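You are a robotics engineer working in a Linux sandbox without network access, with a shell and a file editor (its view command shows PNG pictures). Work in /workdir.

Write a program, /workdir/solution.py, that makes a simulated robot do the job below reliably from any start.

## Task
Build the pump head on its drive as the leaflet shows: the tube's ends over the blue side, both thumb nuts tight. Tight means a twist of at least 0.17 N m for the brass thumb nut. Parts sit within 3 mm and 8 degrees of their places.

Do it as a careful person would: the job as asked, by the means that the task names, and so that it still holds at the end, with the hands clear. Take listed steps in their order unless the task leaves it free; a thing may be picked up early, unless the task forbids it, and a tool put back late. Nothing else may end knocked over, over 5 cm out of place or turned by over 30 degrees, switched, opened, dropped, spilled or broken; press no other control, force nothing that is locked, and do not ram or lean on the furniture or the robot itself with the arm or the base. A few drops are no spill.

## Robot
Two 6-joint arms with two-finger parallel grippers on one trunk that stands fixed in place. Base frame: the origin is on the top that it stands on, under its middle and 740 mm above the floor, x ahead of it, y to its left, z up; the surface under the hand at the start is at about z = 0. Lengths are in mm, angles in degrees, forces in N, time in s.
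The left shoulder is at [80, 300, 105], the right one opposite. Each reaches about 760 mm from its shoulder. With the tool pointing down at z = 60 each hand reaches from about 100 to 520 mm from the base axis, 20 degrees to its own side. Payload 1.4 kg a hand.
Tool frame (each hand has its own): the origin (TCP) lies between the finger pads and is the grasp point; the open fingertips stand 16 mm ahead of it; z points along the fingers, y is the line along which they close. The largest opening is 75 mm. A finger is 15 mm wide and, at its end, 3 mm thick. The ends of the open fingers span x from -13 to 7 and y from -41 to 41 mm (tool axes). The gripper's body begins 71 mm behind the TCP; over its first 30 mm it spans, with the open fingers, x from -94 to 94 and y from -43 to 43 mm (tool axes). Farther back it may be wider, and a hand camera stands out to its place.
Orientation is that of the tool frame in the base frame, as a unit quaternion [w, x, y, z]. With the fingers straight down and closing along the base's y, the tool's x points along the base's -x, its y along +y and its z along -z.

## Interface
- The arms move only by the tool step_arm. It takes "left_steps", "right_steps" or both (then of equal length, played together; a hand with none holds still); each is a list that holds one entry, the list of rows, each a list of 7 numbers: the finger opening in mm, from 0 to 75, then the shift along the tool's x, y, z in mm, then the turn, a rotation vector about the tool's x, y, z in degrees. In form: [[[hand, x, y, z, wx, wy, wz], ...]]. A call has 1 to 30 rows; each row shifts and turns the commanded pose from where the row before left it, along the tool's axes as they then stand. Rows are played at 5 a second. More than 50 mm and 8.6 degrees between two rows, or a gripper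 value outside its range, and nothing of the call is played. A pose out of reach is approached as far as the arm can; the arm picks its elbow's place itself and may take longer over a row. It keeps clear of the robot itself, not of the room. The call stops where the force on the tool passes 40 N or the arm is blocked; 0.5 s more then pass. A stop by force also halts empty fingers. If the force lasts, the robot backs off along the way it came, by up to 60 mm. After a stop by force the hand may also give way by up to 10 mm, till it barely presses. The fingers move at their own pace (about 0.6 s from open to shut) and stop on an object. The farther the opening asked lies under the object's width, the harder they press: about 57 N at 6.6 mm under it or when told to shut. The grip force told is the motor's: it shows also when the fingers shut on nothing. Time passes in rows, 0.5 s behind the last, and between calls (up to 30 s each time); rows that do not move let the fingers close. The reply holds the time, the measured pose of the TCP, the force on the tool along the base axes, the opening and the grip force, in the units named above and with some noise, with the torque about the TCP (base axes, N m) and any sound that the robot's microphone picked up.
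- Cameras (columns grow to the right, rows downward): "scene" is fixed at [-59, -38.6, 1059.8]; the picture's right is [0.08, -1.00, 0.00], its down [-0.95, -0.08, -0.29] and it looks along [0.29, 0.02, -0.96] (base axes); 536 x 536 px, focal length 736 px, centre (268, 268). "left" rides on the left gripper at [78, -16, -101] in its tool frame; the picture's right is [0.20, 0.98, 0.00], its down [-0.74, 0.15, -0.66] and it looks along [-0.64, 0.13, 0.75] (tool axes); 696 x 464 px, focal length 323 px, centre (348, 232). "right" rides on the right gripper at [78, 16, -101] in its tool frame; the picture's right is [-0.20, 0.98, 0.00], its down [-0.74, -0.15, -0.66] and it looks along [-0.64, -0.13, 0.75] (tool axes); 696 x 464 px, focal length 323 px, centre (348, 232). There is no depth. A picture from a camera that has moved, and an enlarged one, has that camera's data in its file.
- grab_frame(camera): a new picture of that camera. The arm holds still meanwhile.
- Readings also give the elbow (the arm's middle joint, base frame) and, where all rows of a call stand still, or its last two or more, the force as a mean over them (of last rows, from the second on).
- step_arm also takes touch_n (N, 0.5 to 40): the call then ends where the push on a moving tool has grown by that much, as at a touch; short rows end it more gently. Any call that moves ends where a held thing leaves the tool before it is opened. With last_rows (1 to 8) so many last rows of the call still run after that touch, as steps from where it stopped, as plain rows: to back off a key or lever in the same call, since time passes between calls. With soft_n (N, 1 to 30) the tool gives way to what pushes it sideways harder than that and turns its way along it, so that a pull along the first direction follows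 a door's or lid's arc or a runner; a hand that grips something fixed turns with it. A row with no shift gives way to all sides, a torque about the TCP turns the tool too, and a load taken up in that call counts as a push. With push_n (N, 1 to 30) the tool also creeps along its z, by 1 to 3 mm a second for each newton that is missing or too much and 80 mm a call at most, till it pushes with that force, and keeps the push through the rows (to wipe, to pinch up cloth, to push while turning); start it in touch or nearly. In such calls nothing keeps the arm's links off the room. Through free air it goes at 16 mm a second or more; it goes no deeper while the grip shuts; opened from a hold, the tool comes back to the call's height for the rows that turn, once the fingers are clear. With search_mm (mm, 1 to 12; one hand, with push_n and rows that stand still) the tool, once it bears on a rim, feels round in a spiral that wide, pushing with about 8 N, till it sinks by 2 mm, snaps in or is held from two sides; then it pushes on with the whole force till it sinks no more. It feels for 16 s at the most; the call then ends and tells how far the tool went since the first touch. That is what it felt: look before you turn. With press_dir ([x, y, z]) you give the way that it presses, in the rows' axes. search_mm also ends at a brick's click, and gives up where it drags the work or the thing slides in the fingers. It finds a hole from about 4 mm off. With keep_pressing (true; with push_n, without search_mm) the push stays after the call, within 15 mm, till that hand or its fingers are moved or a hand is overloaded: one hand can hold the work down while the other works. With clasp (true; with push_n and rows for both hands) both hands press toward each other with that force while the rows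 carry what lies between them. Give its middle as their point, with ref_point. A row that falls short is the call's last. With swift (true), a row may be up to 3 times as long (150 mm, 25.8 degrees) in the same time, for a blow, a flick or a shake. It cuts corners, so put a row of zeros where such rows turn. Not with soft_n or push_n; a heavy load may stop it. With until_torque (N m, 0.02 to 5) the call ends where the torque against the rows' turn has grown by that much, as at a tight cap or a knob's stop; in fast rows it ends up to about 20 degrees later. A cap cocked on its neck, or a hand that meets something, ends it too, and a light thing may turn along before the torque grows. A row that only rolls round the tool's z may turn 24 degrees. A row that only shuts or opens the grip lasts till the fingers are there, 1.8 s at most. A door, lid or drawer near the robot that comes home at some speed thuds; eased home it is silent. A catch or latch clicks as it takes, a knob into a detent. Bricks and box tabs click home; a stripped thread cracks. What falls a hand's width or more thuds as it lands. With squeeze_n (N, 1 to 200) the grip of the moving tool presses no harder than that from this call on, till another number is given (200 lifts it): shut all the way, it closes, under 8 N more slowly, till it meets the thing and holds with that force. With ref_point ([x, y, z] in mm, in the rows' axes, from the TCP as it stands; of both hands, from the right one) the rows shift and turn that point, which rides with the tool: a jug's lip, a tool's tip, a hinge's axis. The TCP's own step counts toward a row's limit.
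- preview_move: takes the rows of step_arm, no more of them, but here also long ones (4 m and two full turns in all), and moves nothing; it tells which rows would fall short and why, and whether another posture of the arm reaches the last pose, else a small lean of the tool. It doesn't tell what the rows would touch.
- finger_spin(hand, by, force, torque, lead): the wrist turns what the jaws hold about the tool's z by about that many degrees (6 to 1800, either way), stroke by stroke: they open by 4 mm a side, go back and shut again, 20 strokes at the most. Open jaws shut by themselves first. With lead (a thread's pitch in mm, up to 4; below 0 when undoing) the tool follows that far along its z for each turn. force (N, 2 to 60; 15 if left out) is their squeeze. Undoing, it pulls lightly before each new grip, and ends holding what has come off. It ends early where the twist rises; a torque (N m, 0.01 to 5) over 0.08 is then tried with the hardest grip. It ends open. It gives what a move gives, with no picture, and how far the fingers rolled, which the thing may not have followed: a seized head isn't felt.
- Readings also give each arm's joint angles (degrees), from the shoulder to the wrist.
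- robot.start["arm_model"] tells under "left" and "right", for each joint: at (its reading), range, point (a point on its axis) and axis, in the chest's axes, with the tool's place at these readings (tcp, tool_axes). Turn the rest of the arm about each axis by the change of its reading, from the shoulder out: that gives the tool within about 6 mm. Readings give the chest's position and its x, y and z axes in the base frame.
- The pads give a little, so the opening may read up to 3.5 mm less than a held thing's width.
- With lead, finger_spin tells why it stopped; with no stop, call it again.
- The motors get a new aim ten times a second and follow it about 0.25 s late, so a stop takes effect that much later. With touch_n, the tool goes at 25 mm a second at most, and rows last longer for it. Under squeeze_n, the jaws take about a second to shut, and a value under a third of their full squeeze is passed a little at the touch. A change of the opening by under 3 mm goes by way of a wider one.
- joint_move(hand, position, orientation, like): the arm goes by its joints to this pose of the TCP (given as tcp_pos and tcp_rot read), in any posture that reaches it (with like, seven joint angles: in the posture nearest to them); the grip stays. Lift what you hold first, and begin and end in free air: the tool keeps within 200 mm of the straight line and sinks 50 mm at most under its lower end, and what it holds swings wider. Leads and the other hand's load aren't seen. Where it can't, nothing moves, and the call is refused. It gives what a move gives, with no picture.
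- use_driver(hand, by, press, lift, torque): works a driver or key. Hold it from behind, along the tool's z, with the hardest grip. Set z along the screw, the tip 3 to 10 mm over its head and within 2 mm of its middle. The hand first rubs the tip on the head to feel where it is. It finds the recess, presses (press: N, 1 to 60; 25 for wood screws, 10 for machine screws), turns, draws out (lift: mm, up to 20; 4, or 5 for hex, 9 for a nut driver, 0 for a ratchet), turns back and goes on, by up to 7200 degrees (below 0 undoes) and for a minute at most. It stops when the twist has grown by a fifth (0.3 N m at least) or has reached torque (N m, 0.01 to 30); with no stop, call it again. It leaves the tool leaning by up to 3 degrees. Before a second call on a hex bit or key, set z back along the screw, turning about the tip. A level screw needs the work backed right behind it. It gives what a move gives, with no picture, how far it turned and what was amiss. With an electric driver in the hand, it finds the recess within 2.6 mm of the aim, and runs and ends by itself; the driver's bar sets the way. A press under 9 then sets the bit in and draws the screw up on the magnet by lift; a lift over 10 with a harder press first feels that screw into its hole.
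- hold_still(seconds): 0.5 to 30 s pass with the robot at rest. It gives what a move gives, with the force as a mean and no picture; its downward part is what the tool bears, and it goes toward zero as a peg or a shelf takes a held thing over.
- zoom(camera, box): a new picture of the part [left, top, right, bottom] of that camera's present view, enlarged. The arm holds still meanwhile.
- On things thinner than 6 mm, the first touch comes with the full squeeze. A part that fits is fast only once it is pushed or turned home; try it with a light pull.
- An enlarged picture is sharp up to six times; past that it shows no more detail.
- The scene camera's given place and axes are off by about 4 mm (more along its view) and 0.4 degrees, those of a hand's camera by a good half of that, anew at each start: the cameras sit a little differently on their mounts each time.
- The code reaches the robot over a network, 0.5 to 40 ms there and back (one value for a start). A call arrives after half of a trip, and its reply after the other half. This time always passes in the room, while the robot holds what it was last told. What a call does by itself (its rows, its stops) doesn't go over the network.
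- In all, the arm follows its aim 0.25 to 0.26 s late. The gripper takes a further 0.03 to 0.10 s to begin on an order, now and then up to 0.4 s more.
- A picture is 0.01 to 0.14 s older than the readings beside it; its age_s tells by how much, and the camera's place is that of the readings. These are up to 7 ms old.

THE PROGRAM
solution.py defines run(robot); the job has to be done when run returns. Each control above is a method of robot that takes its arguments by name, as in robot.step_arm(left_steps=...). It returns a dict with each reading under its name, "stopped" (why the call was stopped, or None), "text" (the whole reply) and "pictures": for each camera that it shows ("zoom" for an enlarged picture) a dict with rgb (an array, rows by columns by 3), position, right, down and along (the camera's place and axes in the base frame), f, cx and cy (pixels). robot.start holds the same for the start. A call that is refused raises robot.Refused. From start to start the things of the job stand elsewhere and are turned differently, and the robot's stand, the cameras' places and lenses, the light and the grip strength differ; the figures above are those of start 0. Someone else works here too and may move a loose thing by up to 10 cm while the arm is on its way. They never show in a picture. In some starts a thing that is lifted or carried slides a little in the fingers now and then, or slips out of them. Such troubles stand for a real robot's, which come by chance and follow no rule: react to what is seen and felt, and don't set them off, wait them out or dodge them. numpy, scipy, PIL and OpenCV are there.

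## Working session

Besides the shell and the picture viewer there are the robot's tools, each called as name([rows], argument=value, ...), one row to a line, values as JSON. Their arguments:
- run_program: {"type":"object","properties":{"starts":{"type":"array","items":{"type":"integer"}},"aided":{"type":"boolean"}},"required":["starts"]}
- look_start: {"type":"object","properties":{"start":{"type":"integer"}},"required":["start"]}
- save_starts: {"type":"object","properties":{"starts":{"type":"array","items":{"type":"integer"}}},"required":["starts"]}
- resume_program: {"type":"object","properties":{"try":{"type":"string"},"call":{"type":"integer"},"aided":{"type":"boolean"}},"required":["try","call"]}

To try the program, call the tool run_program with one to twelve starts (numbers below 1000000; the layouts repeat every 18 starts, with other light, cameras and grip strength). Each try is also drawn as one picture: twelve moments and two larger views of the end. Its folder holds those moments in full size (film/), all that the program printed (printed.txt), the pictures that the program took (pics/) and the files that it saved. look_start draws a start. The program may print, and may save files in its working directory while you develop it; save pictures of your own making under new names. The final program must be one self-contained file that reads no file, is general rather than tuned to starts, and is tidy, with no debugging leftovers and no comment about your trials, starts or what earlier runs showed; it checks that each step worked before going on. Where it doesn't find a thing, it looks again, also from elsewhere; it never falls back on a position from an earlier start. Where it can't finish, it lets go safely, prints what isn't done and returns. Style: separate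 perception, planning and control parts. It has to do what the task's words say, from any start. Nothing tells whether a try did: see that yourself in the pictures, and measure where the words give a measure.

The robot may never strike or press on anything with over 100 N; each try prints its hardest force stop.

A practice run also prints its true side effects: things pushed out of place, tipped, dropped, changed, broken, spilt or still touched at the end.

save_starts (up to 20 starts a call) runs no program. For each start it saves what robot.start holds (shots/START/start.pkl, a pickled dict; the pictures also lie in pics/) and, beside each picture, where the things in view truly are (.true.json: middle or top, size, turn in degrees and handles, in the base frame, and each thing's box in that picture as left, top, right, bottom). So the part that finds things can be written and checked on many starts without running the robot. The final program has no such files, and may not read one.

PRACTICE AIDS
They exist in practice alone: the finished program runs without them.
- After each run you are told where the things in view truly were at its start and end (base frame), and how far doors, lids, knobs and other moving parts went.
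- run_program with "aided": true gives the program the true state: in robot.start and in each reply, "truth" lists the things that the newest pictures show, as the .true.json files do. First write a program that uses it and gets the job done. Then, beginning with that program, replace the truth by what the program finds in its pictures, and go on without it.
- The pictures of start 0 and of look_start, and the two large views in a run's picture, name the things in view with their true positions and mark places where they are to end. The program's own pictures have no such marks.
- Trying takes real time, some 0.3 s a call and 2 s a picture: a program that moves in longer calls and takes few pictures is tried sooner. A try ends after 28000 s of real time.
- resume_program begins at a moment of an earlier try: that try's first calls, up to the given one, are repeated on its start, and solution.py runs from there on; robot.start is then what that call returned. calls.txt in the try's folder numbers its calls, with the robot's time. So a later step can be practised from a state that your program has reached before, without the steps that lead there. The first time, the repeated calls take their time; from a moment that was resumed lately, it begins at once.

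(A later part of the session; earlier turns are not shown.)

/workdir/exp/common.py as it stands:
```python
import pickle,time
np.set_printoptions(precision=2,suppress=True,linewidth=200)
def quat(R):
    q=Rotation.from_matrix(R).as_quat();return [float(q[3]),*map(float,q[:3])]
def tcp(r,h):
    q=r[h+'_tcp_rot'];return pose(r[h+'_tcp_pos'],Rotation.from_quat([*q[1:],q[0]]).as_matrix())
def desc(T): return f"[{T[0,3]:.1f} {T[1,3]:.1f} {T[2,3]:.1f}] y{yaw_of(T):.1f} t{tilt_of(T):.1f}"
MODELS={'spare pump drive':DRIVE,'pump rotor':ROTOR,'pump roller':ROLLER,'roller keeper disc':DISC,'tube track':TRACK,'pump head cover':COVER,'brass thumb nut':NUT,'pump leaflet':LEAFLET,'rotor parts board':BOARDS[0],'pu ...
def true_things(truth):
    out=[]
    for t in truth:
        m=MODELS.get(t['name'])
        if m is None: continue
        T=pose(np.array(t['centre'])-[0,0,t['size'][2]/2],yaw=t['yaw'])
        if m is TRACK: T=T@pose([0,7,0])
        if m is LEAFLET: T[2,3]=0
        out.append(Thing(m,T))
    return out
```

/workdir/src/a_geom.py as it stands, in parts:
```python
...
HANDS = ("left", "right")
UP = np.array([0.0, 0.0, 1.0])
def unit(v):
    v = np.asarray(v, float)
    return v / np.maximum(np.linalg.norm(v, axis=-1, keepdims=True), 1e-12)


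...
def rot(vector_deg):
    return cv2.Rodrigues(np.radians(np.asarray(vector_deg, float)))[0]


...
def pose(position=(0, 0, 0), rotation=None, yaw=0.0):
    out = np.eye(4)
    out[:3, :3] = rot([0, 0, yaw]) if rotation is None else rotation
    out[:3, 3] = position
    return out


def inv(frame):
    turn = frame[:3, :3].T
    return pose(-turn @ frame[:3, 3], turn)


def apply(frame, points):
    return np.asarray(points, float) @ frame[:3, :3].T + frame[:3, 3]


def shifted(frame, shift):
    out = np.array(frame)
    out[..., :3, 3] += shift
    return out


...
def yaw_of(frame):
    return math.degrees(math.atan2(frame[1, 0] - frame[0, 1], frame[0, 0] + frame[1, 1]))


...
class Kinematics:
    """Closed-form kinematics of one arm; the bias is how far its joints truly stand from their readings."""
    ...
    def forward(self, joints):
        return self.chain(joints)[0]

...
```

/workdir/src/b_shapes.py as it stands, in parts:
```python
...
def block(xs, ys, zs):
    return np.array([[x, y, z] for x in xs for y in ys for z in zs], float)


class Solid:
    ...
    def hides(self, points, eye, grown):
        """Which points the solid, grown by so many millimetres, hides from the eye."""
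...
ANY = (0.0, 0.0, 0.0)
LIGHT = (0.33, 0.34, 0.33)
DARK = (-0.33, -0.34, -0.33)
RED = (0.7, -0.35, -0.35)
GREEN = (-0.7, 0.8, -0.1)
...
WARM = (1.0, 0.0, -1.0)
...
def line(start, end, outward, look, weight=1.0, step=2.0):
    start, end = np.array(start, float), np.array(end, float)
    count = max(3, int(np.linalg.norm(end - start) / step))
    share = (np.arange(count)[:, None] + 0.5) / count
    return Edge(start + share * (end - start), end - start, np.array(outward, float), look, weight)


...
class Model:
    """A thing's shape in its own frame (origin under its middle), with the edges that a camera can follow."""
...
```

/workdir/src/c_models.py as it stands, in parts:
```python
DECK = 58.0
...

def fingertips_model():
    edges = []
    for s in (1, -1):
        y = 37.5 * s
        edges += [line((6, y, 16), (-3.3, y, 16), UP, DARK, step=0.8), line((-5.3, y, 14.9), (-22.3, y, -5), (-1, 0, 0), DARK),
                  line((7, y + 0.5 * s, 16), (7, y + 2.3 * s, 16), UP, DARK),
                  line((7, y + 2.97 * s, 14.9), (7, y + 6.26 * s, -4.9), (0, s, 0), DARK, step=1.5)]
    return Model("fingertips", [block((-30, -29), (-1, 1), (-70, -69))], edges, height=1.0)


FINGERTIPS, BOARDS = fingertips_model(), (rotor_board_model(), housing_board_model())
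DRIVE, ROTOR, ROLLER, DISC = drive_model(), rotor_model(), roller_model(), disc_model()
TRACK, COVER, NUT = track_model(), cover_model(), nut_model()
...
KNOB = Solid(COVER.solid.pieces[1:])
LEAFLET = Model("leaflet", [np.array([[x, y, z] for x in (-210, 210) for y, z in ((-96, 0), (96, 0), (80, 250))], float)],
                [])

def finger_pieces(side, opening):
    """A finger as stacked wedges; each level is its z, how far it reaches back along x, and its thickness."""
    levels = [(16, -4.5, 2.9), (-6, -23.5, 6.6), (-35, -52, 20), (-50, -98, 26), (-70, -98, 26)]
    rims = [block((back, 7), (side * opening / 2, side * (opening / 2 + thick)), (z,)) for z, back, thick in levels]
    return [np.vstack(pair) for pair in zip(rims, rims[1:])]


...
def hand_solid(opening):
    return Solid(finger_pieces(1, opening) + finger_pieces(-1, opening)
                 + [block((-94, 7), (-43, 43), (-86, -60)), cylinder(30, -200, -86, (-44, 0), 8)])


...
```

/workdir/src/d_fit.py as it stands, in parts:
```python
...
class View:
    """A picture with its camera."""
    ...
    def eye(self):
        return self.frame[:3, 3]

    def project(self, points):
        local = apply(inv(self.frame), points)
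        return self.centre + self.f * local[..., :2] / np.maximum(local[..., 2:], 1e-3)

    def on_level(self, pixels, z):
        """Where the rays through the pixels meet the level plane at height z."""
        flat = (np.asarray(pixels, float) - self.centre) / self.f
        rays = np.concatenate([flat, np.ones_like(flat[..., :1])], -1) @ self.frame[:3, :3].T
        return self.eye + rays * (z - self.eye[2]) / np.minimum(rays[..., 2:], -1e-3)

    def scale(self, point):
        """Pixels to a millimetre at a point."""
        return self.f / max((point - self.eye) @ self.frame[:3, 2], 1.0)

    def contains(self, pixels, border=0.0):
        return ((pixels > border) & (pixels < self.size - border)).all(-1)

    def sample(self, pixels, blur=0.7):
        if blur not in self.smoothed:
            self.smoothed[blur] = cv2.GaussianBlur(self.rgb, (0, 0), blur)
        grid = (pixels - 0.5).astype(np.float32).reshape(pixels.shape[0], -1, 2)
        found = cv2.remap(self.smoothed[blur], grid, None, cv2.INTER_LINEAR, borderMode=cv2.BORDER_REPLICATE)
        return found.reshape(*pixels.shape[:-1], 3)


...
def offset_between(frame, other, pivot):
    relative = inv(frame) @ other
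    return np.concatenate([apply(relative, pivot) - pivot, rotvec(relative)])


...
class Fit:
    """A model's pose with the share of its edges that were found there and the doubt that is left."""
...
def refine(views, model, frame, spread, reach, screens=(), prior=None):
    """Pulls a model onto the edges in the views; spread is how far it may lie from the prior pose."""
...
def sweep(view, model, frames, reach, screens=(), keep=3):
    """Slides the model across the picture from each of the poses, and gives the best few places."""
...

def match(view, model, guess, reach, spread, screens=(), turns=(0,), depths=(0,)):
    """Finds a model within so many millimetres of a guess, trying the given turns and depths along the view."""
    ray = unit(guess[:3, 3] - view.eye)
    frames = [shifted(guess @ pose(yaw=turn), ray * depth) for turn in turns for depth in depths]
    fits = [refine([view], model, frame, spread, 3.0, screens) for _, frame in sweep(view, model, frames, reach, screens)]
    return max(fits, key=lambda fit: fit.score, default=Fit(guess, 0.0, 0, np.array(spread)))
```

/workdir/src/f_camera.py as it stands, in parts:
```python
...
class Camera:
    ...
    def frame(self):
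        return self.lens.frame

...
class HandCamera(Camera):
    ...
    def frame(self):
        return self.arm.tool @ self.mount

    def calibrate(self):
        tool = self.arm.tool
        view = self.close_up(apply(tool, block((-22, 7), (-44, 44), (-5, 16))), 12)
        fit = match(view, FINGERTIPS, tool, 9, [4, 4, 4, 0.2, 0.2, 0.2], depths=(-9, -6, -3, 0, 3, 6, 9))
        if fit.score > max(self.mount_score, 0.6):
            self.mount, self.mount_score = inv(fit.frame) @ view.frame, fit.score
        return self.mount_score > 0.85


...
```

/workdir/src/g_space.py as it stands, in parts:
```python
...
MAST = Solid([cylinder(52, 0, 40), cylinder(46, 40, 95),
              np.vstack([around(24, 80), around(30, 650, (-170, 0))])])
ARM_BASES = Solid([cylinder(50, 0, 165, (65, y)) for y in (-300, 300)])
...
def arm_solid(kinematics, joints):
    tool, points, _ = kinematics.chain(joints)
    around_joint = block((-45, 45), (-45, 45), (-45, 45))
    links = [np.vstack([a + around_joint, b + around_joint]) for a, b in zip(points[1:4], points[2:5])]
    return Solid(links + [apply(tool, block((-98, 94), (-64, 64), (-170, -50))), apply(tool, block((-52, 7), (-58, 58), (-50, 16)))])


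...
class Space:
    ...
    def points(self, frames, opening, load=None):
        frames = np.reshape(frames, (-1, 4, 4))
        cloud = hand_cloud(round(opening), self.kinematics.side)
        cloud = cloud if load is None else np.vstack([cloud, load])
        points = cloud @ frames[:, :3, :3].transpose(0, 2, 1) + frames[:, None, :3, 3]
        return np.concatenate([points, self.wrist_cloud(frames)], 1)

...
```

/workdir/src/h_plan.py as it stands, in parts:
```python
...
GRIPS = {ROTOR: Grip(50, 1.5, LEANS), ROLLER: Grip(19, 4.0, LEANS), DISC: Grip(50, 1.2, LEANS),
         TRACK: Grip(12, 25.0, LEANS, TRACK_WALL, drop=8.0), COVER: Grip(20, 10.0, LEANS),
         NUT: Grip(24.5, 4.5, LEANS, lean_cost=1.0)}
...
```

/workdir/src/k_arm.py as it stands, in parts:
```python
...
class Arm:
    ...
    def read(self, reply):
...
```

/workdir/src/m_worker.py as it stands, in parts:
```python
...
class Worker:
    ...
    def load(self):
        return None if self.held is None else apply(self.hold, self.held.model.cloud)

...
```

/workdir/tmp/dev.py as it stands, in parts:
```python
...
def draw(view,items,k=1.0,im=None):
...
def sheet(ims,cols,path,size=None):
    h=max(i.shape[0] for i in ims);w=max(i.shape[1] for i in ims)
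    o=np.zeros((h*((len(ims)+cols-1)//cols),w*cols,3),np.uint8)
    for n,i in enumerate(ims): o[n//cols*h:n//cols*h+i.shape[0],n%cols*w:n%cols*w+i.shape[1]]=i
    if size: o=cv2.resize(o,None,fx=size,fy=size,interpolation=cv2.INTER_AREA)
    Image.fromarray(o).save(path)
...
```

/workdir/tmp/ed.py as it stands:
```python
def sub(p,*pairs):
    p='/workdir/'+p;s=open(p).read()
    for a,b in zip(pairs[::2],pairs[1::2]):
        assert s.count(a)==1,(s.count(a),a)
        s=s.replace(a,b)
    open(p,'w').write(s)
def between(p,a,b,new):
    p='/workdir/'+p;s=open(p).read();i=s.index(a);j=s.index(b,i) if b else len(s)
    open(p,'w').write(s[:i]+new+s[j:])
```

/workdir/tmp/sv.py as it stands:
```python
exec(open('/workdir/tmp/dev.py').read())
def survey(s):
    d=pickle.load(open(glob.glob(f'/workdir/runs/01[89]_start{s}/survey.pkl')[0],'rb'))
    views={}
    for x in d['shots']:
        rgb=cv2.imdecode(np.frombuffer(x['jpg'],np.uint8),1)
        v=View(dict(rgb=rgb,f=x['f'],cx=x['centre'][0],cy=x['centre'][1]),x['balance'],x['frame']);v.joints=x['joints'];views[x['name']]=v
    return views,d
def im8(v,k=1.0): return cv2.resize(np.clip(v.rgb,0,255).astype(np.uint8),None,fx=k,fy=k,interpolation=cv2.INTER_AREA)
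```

View /workdir/tmp/a.png

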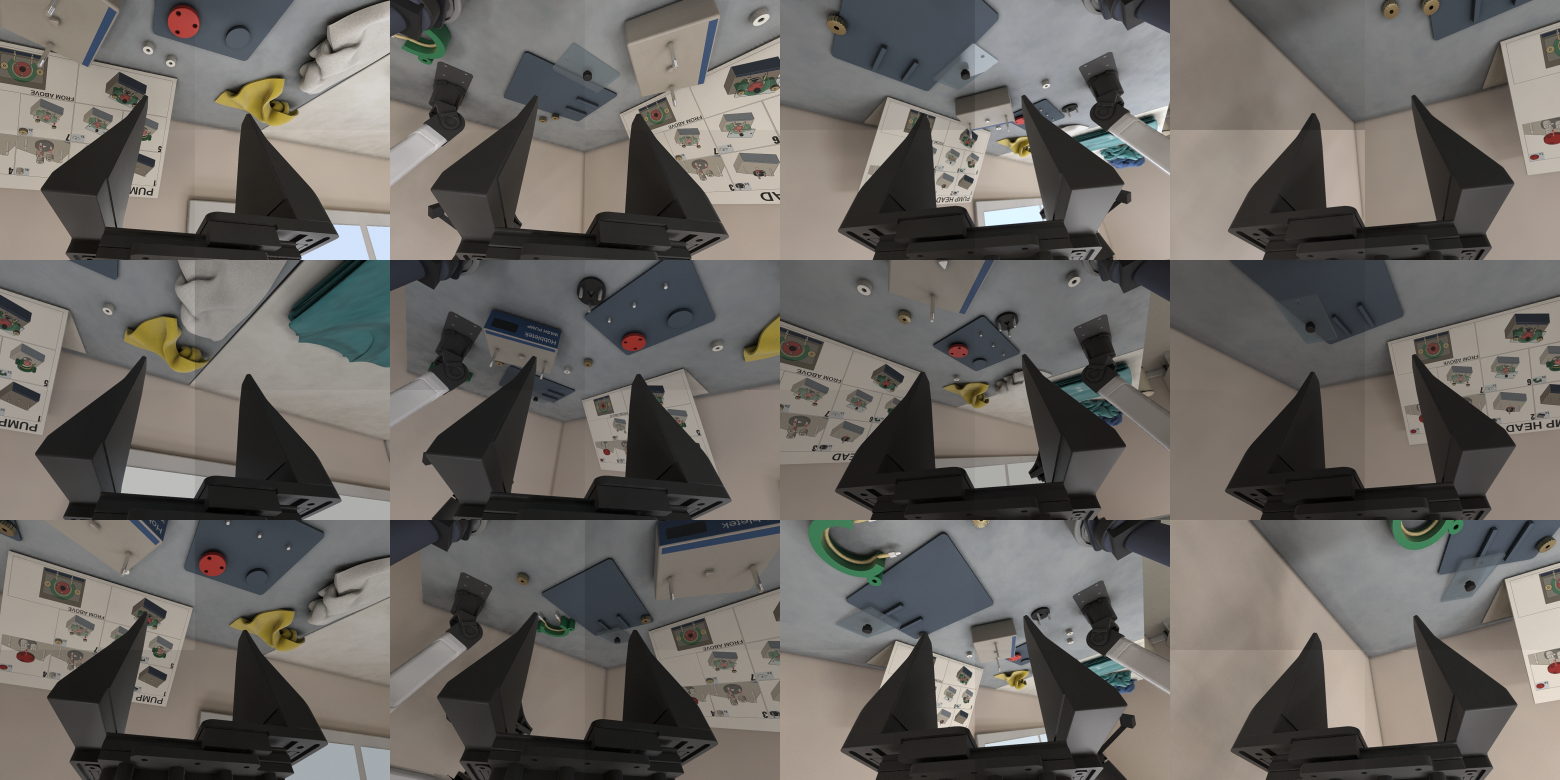

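```bash
cd /workdir; python3 - <<'E'
exec(open('tmp/ed.py').read())
between('src/c_models.py','LEAFLET = Model(','def finger_pieces','''LEAFLET = leaflet_model()


''')
sub('src/c_models.py','def fingertips_model():','''def leaflet_model():
    corners = np.array([[-210, -96, 0], [210, -96, 0], [210, 96, 265], [-210, 96, 265]], float)
    edges = [line(a, b, a + b - 2 * corners.mean(0), look, step=6.0)
             for a, b, look in zip(corners, np.roll(corners, -1, 0), (LIGHT, ANY, ANY, ANY))]
    return Model("leaflet", [np.vstack([corners, block((-210, 210), (96,), (0,))])], edges)


def fingertips_model():''')
sub('src/d_fit.py','''    def sample(self''','''    def cropped(self, points, border, scale):
        """The part of the picture around the points, shrunk to so many pixels a millimetre at the most."""
        pixels, here = self.project(points), self.scale(points.mean(0))
        low = np.clip(pixels.min(0) - border * here, 0, self.size - 16).astype(int)
        high = np.clip(pixels.max(0) + border * here, low + 16, self.size).astype(int)
        step = max(1, round(here / scale))
        w, h = (high - low) // step
        rgb = self.rgb[low[1]:low[1] + h * step, low[0]:low[0] + w * step]
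        cx, cy = (self.centre - low) / step
        return View(dict(rgb=cv2.resize(rgb, (w, h), interpolation=cv2.INTER_AREA), f=self.f / step, cx=cx, cy=cy), frame=self.frame)

    def sample(self''')
between('src/d_fit.py','def match(',None,'''def variants(frame, view, turns=(0,), depths=(0,)):
    """A pose turned about its own axis and shifted along the line of sight."""
    ray = unit(frame[:3, 3] - view.eye)
    return [shifted(frame @ pose(yaw=turn), ray * depth) for turn in turns for depth in depths]


def match(view, model, guesses, reach, spread, screens=()):
    """Finds a model within so many millimetres of any of the guessed poses."""
    fits = [refine([view], model, frame, spread, 3.0, screens) for _, frame in sweep(view, model, guesses, reach, screens)]
    return max(fits, key=lambda fit: fit.score, default=Fit(guesses[0], 0.0, 0, np.array(spread)))
''')
sub('src/f_camera.py','match(view, FINGERTIPS, tool, 9, [4, 4, 4, 0.2, 0.2, 0.2], depths=(-9, -6, -3, 0, 3, 6, 9))',
 'match(view, FINGERTIPS, variants(tool, view, depths=range(-9, 10, 3)), 9, [4, 4, 4, 0.2, 0.2, 0.2])')
sub('tmp/sv.py','''        v=View(dict(rgb=rgb''','''        if '018_' in glob.glob(f'/workdir/runs/01[89]_start{s}')[0]: rgb=level(rgb,3 if x['name']=='scene' else 2)
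        v=View(dict(rgb=rgb''','def survey(s):','''def level(rgb,n):
    rgb=rgb.astype(np.float32)+.5;h,w=rgb.shape[0]//n,rgb.shape[1]//n;A=[];b=[]
    for i in range(n):
        for j in range(n):
            if j+1<n: r=np.zeros(n*n);r[i*n+j]=1;r[i*n+j+1]=-1;A.append(r);b.append(np.median(np.log(rgb[i*h:i*h+h,j*w+w+1].sum(-1)/rgb[i*h:i*h+h,j*w+w-2].sum(-1))))
            if i+1<n: r=np.zeros(n*n);r[i*n+j]=1;r[i*n+n+j]=-1;A.append(r);b.append(np.median(np.log(rgb[i*h+h+1,j*w:j*w+w].sum(-1)/rgb[i*h+h-2,j*w:j*w+w].sum(-1))))
    g=np.exp(np.linalg.lstsq(np.array(A),np.array(b),rcond=None)[0])
    for i in range(n):
        for j in range(n): rgb[i*h:i*h+h,j*w:j*w+w]*=g[i*n+j]
    return rgb
def survey(s):''')
E
cat > src/e_find.py <<'E'


# ---------------------------------------------------------------- perception: finding things on the table

class Clue:
    """How a kind of thing shows from afar: a patch of some colour at some height, set off from a ring around it."""

    def __init__(self, count, look, height, patch, surround, least, reach, step):
        self.count, self.look, self.height, self.least, self.reach = count, np.float32(look), height, least, reach
        self.patch, self.surround, self.step = patch, surround, step


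CLUES = {LEAFLET: Clue(1, (0.8, 0.3, -0.6), 90, (0, 110), (0, 0), 0.08, 130, 4),
         DRIVE: Clue(1, (1.1, 0.2, -1.0), DECK, (0, 50), (95, 115), 0.05, 30, 4),
         BOARDS[1]: Clue(1, (-1.0, -0.3, 0.8), 6, (0, 95), (0, 0), 0.1, 60, 3),
         BOARDS[0]: Clue(1, (-1.0, -0.3, 0.8), 6, (0, 75), (0, 0), 0.1, 60, 3),
         TRACK: Clue(1, GREEN, 30, (25, 50), (70, 90), 0.05, 25, 6),
         DISC: Clue(1, RED, 16, (0, 22), (34, 44), 0.15, 12, 15),
         ROTOR: Clue(1, DARK, 10, (0, 22), (32, 42), 0.15, 14, 12),
         COVER: Clue(1, DARK, 24, (0, 8), (17, 25), 0.15, 10, 4),
         NUT: Clue(2, WARM, 14, (0, 11), (18, 26), 0.08, 8, 9),
         ROLLER: Clue(3, LIGHT, 16, (0, 9), (12, 20), 0.05, 7, 20)}


class TableMap:
    """A view laid out flat on the table, as the logarithm of each colour over the table's own."""

    CELL = 2.0

    def __init__(self, view, screens):
        self.view = view
        self.points = np.stack(np.meshgrid(np.arange(-140, 760, self.CELL), np.arange(-760, 760, self.CELL), [15.0]), -1)[:, :, 0]
        pixels = view.project(self.points)
        rays = self.points - view.eye
        self.shown = view.contains(pixels, 2) & (np.linalg.norm(rays, axis=-1) < np.minimum(-2.6 * rays[..., 2], view.f))
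        coarse = self.points[::4, ::4]
        hidden = np.zeros(coarse.shape[:2], bool)
        for solid, place, grown in screens:
            hidden |= solid.hides(apply(inv(place), coarse.reshape(-1, 3)), apply(inv(place), view.eye), grown).reshape(hidden.shape)
        self.shown &= ~hidden.repeat(4, 0).repeat(4, 1)[:len(self.shown), :self.shown.shape[1]]
        colours = np.log(view.sample(pixels, 1.0).clip(0) + 12)
        self.colours = colours - (commonest(colours[::3, ::3][self.shown[::3, ::3]]) if self.shown[::3, ::3].any() else 0)

    def mean_over(self, values, radii):
        """The mean of the shown values over a ring around each cell, and the share of the ring that is shown."""
        n = int(radii[1] / self.CELL) + 1
        distance = np.hypot(*np.mgrid[-n:n + 1, -n:n + 1]) * self.CELL
        kernel = np.float32((distance >= radii[0]) & (distance < radii[1]))
        total, share = (cv2.filter2D(np.float32(v * self.shown), -1, kernel / max(kernel.sum(), 1)) for v in (values, 1))
        return total / np.maximum(share, 0.2), share

    def spots(self, clue):
        """Places that answer to a clue, the best first, each with how strongly it does."""
        values = self.colours @ clue.look
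        inside, share = self.mean_over(values, clue.patch)
        answer = (inside - self.mean_over(values, clue.surround)[0]) * np.clip(share * 2.5 - 1, 0, 1)
        size = int(clue.patch[1] / self.CELL) | 1
        peaks = (answer == cv2.dilate(answer, np.ones((size, size)))) & (answer > clue.least)
        order = np.argsort(-answer[peaks])
        return zip(self.view.on_level(self.view.project(self.points[peaks][order]), clue.height), answer[peaks][order])


def commonest(colours):
    """The commonest among logarithmic colours that are neither dark nor far from grey."""
    tints = colours - colours.mean(1, keepdims=True)
    light = colours.mean(1) > np.percentile(colours.mean(1), 80) - 0.5
    centre = np.zeros(3)
    for width in (0.06, 0.04, 0.03, 0.02):
        weights = light * np.exp(-(((tints - centre) / width) ** 2).sum(1) / 2) + 1e-12
        centre = np.average(tints, 0, weights)
    return np.average(colours, 0, weights)


def resting(view, model, spot, things):
    """The poses in which a model may rest so that its patch shows at a spot."""
    clue, floor = CLUES[model], 0.0
    if model in GRIPS:
        for level in (14.0, 6.0):
            under = view.on_level(view.project(spot), level + clue.height - 4) * [1, 1, 0] + UP * (level - 1)
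            if any(t.model in BOARDS and t.model.solid.distance(apply(inv(t.frame), under[None]))[0] < 0 for t in things):
                floor = max(floor, level)
    place = view.on_level(view.project(spot), clue.height + floor) * [1, 1, 0] + UP * floor
    if model is LEAFLET:
        return [pose(place + [30, 0, 0], yaw=yaw) for yaw in range(-122, -57, clue.step)]
    poses = [pose(place, yaw=yaw) for yaw in np.arange(0, max(model.period, 1), clue.step)]
    if model in (ROLLER, NUT):
        lying = pose([-model.height / 2, 0, model.radius], rot([0, 90, 0]))
        poses += [pose(place, yaw=yaw) @ lying for yaw in range(0, 360, 15)]
    return poses


def examine(view, model, spot, things, screens):
    """Fits a model to what shows at a spot."""
    clue, poses = CLUES[model], resting(view, model, spot, things)
    crop = view.cropped(spot + block((-1, 1), (-1, 1), (0,)), model.radius * 1.3 + clue.reach + 15, 2.5 if model in GRIPS else 1.2)
    tilt = 5 if model in GRIPS else 0.5
    fit = match(crop, model, poses, clue.reach, [6, 6, 3, tilt, tilt, 8], screens)
    if clue.reach > 20:
        level = pose(view.on_level(view.project(fit.frame[:3, 3]), poses[0][2, 3]), yaw=yaw_of(fit.frame))
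        fit = match(crop, model, variants(level, view, (-3, 0, 3)), clue.reach / 4, [6, 6, 3, tilt, tilt, 8], screens)
    return fit
E
cat > tmp/t2.py <<'E'
exec(open('/workdir/tmp/sv.py').read())
def truth(s):
    T={}
    for f in glob.glob(f'/workdir/shots/{s%18}/pics/*.true.json'):
        for t in json.load(open(f))['things']: T[t['name'],tuple(t['centre'])]=t
    return true_things(T.values())
def robot_screens(v,d,name):
    out=[(MAST,np.eye(4),0),(ARM_BASES,np.eye(4),0)]
    for h,q in zip(HANDS,v.joints):
        k=Kinematics(d['start']['arm_model'][h],np.array(d['start']['chest position']))
        out.append((hand_solid(75),k.forward(q),2.0) if name.startswith(h) else (arm_solid(k,q),np.eye(4),-15))
    return out
if __name__=='__main__':
  for s in map(int,sys.argv[2:]):
    views,d=survey(s);T=truth(s)
    for name,v in views.items():
        if not name.startswith(tuple(sys.argv[1].split(','))): continue
        t0=time.time();rs=robot_screens(v,d,name);tm=TableMap(v,rs);out=[]
        for m,c in CLUES.items():
            row=[]
            for n,(spot,a) in enumerate(tm.spots(c)):
                if n>=c.count+4: break
                f=examine(v,m,spot,T,rs)
                e=min([np.linalg.norm((t.middle-apply(f.frame,UP*m.height/2))[:2]) for t in T if t.model is m] or [999])
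                row.append(f"{'*' if e<25 else ''}{a:.2f}/{f.score:.2f}"+(f"({e:.0f})" if e<25 else ''))
            out.append(m.name[:9]+' '+' '.join(row))
        print(s,name,f'{time.time()-t0:.0f}s');print('\n'.join('   '+o for o in out))
E
python3 tmp/t2.py scene 18 25
```

```text
18 scene 23s
   leaflet 0.31/0.28 0.23/0.13 0.23/0.14 0.20/0.53
   drive 0.80/0.34 *0.21/0.93(9) 0.16/0.14 0.15/0.17 0.14/0.38
   housing b *0.37/0.79(10) 0.30/0.55
   rotor boa 0.39/0.51 *0.36/0.74(10) 0.11/0.23
   track *0.15/0.90(10) 0.09/0.25 0.09/0.19 0.08/0.23 0.07/0.26
   disc *0.61/0.79(9) 0.40/0.32 0.23/0.19 0.22/0.21 0.17/0.20
   rotor 0.89/0.35 0.70/0.37 0.65/0.25 0.61/0.47 0.59/0.35
   cover 1.14/0.23 0.94/0.30 0.93/0.39 0.92/0.13 0.85/0.26
   nut 0.69/0.59 0.52/0.49 0.50/0.57 0.48/0.42 0.47/0.48 0.46/0.48
   roller 0.63/0.79 0.62/0.76 0.58/0.63 0.54/0.58 0.47/0.64 0.47/0.45 0.47/0.75
25 scene 22s
   leaflet 0.20/0.24 0.20/0.40 0.16/0.36
   drive 0.92/0.34 *0.31/0.58(4) 0.27/0.34 0.17/0.33 0.17/0.20
   housing b 0.26/0.38 0.24/0.34 0.10/0.44 0.10/0.24
   rotor boa *0.33/0.91(5) 0.30/0.38 0.17/0.31
   track 0.09/0.20 0.09/0.18 0.07/0.20 0.07/0.11
   disc *0.75/0.88(2) 0.19/0.25 0.17/0.29
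   rotor *0.91/0.91(4) 0.72/0.36 0.70/0.48 0.67/0.24 0.61/0.17
   cover 0.95/0.24 0.94/0.25 *0.94/0.58(5) 0.80/0.29 0.70/0.42
   nut 0.62/0.38 0.61/0.58 0.57/0.49 *0.55/0.94(3) 0.52/0.54 0.49/0.43
   roller 0.50/0.52 0.43/0.79 0.43/0.31 0.41/0.72 0.41/0.48 0.39/0.53 0.39/0.42
```

```bash
cd /workdir; cat > tmp/t3.py <<'E'
__name__='x'
exec(open('/workdir/tmp/t2.py').read())
ims=[]
for s in (18,19,22,25):
    views,d=survey(s);T=truth(s);v=views['scene']
    t=[t for t in T if t.model is LEAFLET][0]
    c=v.cropped(t.corners,30,0.8)
    f=match(c,LEAFLET,variants(t.frame,c,(-2,0,2)),20,[6,6,3,.5,.5,8]);print(s,f.score,f.count,offset_between(t.frame,f.frame,UP*0))
    ims.append(draw(c,[(LEAFLET,f.frame)],700/c.size.max()))
sheet(ims,2,'tmp/a.png')
E
python3 tmp/t3.py
```

```text
18 0.7404371694131529 184 [ 3.92 -6.95 -1.46  0.09  0.13 -0.18]
19 0.5641548731537014 248 [14.36 -1.01  0.01  0.15  0.36  0.94]
22 0.4716420332567922 248 [ 4.42  5.63  4.03 -0.01  0.21 -0.13]
25 0.41982212124709867 178 [ 9.52  0.68  9.13  0.09 -0.04 -0.34]
```

View /workdir/tmp/a.png

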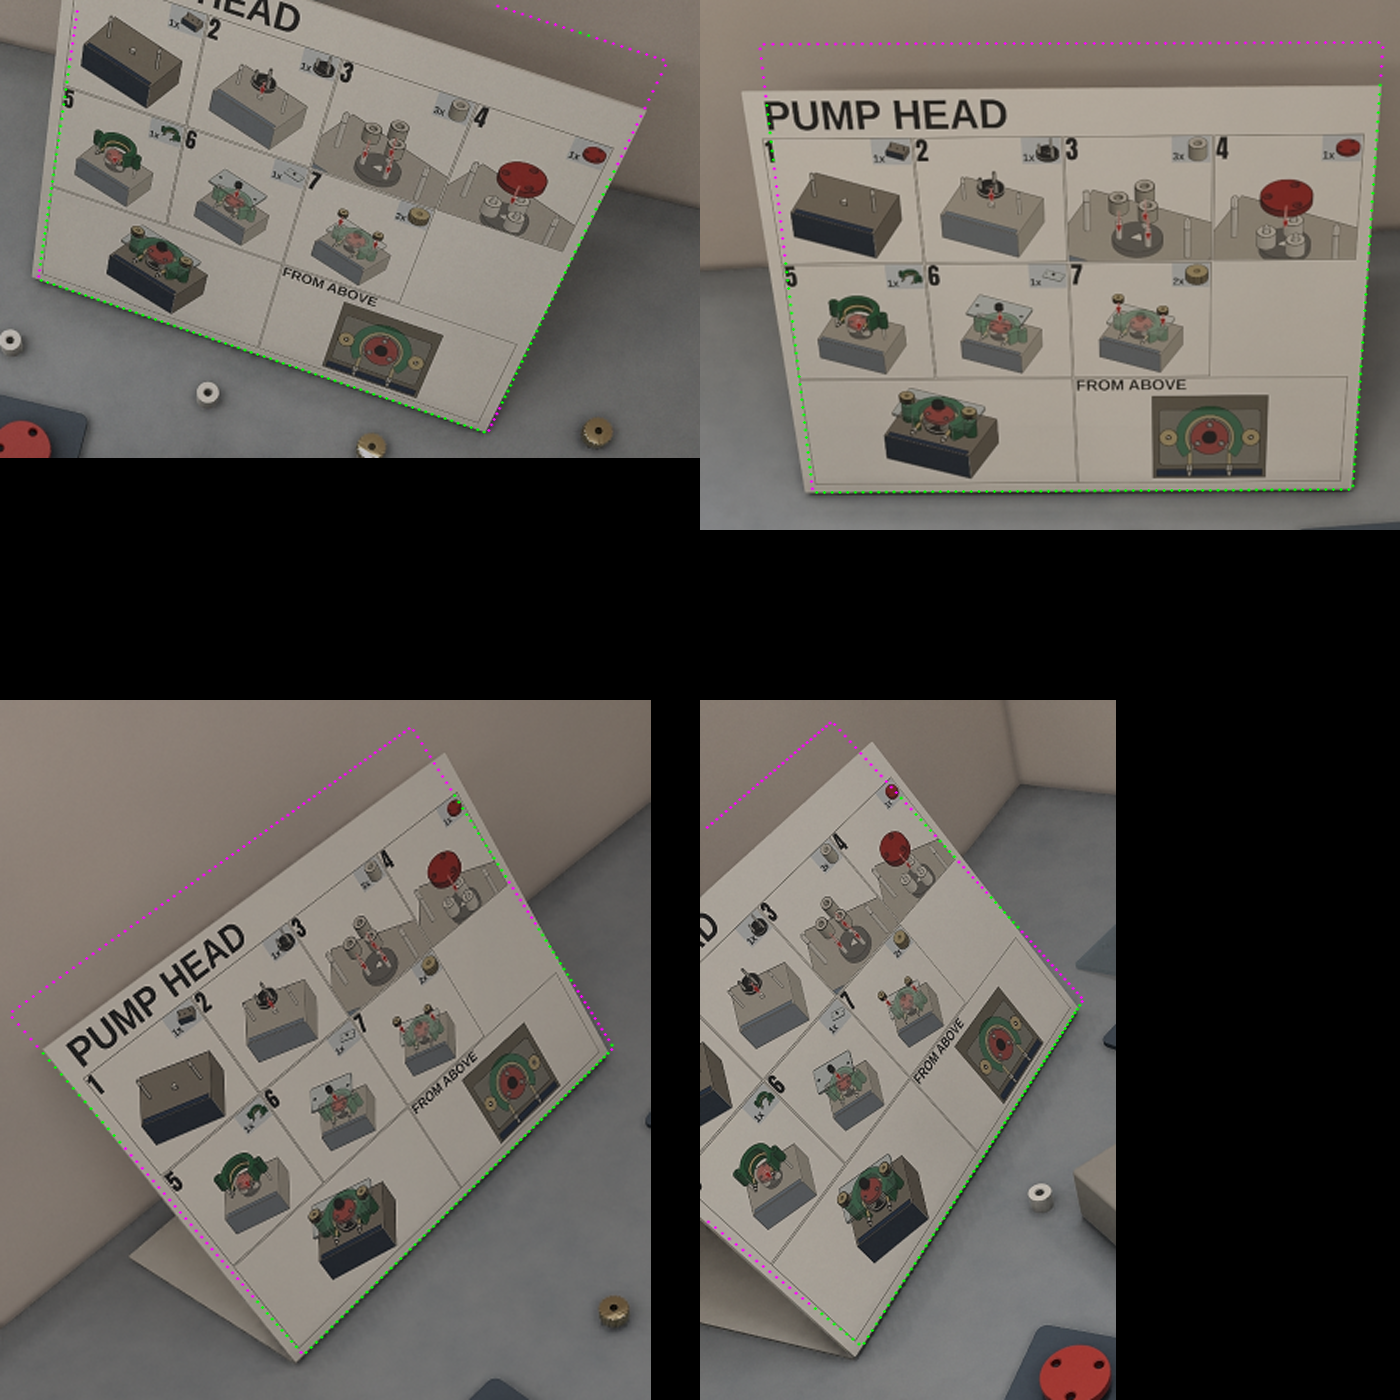

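```bash
cd /workdir && wc -l src/*.py exp/*.py tmp/*.py && cat mk.sh
```

```text
   136 src/a_geom.py
   168 src/b_shapes.py
   147 src/c_models.py
   216 src/d_fit.py
   101 src/e_find.py
    80 src/f_camera.py
   109 src/g_space.py
    97 src/h_plan.py
   155 src/k_arm.py
   231 src/m_worker.py
    18 exp/common.py
    45 exp/e1.py
    16 exp/e2.py
    55 exp/e3.py
    28 exp/e4.py
    20 exp/e5.py
    21 exp/e6.py
    58 exp/e7.py
    26 exp/e8.py
    21 exp/e9.py
    13 exp/resumed.py
    61 exp/trace.py
    32 tmp/calib.py
    25 tmp/dev.py
     9 tmp/ed.py
    28 tmp/fits.py
    27 tmp/kin.py
    86 tmp/param_models.py
    21 tmp/rect.py
    20 tmp/sv.py
    31 tmp/t.py
    13 tmp/t1.py
    27 tmp/t2.py
    10 tmp/t3.py
    13 tmp/tab.py
  2164 total
#!/bin/bash
# usage: mk.sh [experiment files]  -> solution.py
cd /workdir
if [ $# -eq 0 ]; then cat src/*.py > solution.py; else cat src/*.py exp/common.py "$@" > solution.py; fi
python3 -c "import ast;ast.parse(open('solution.py').read())"
```

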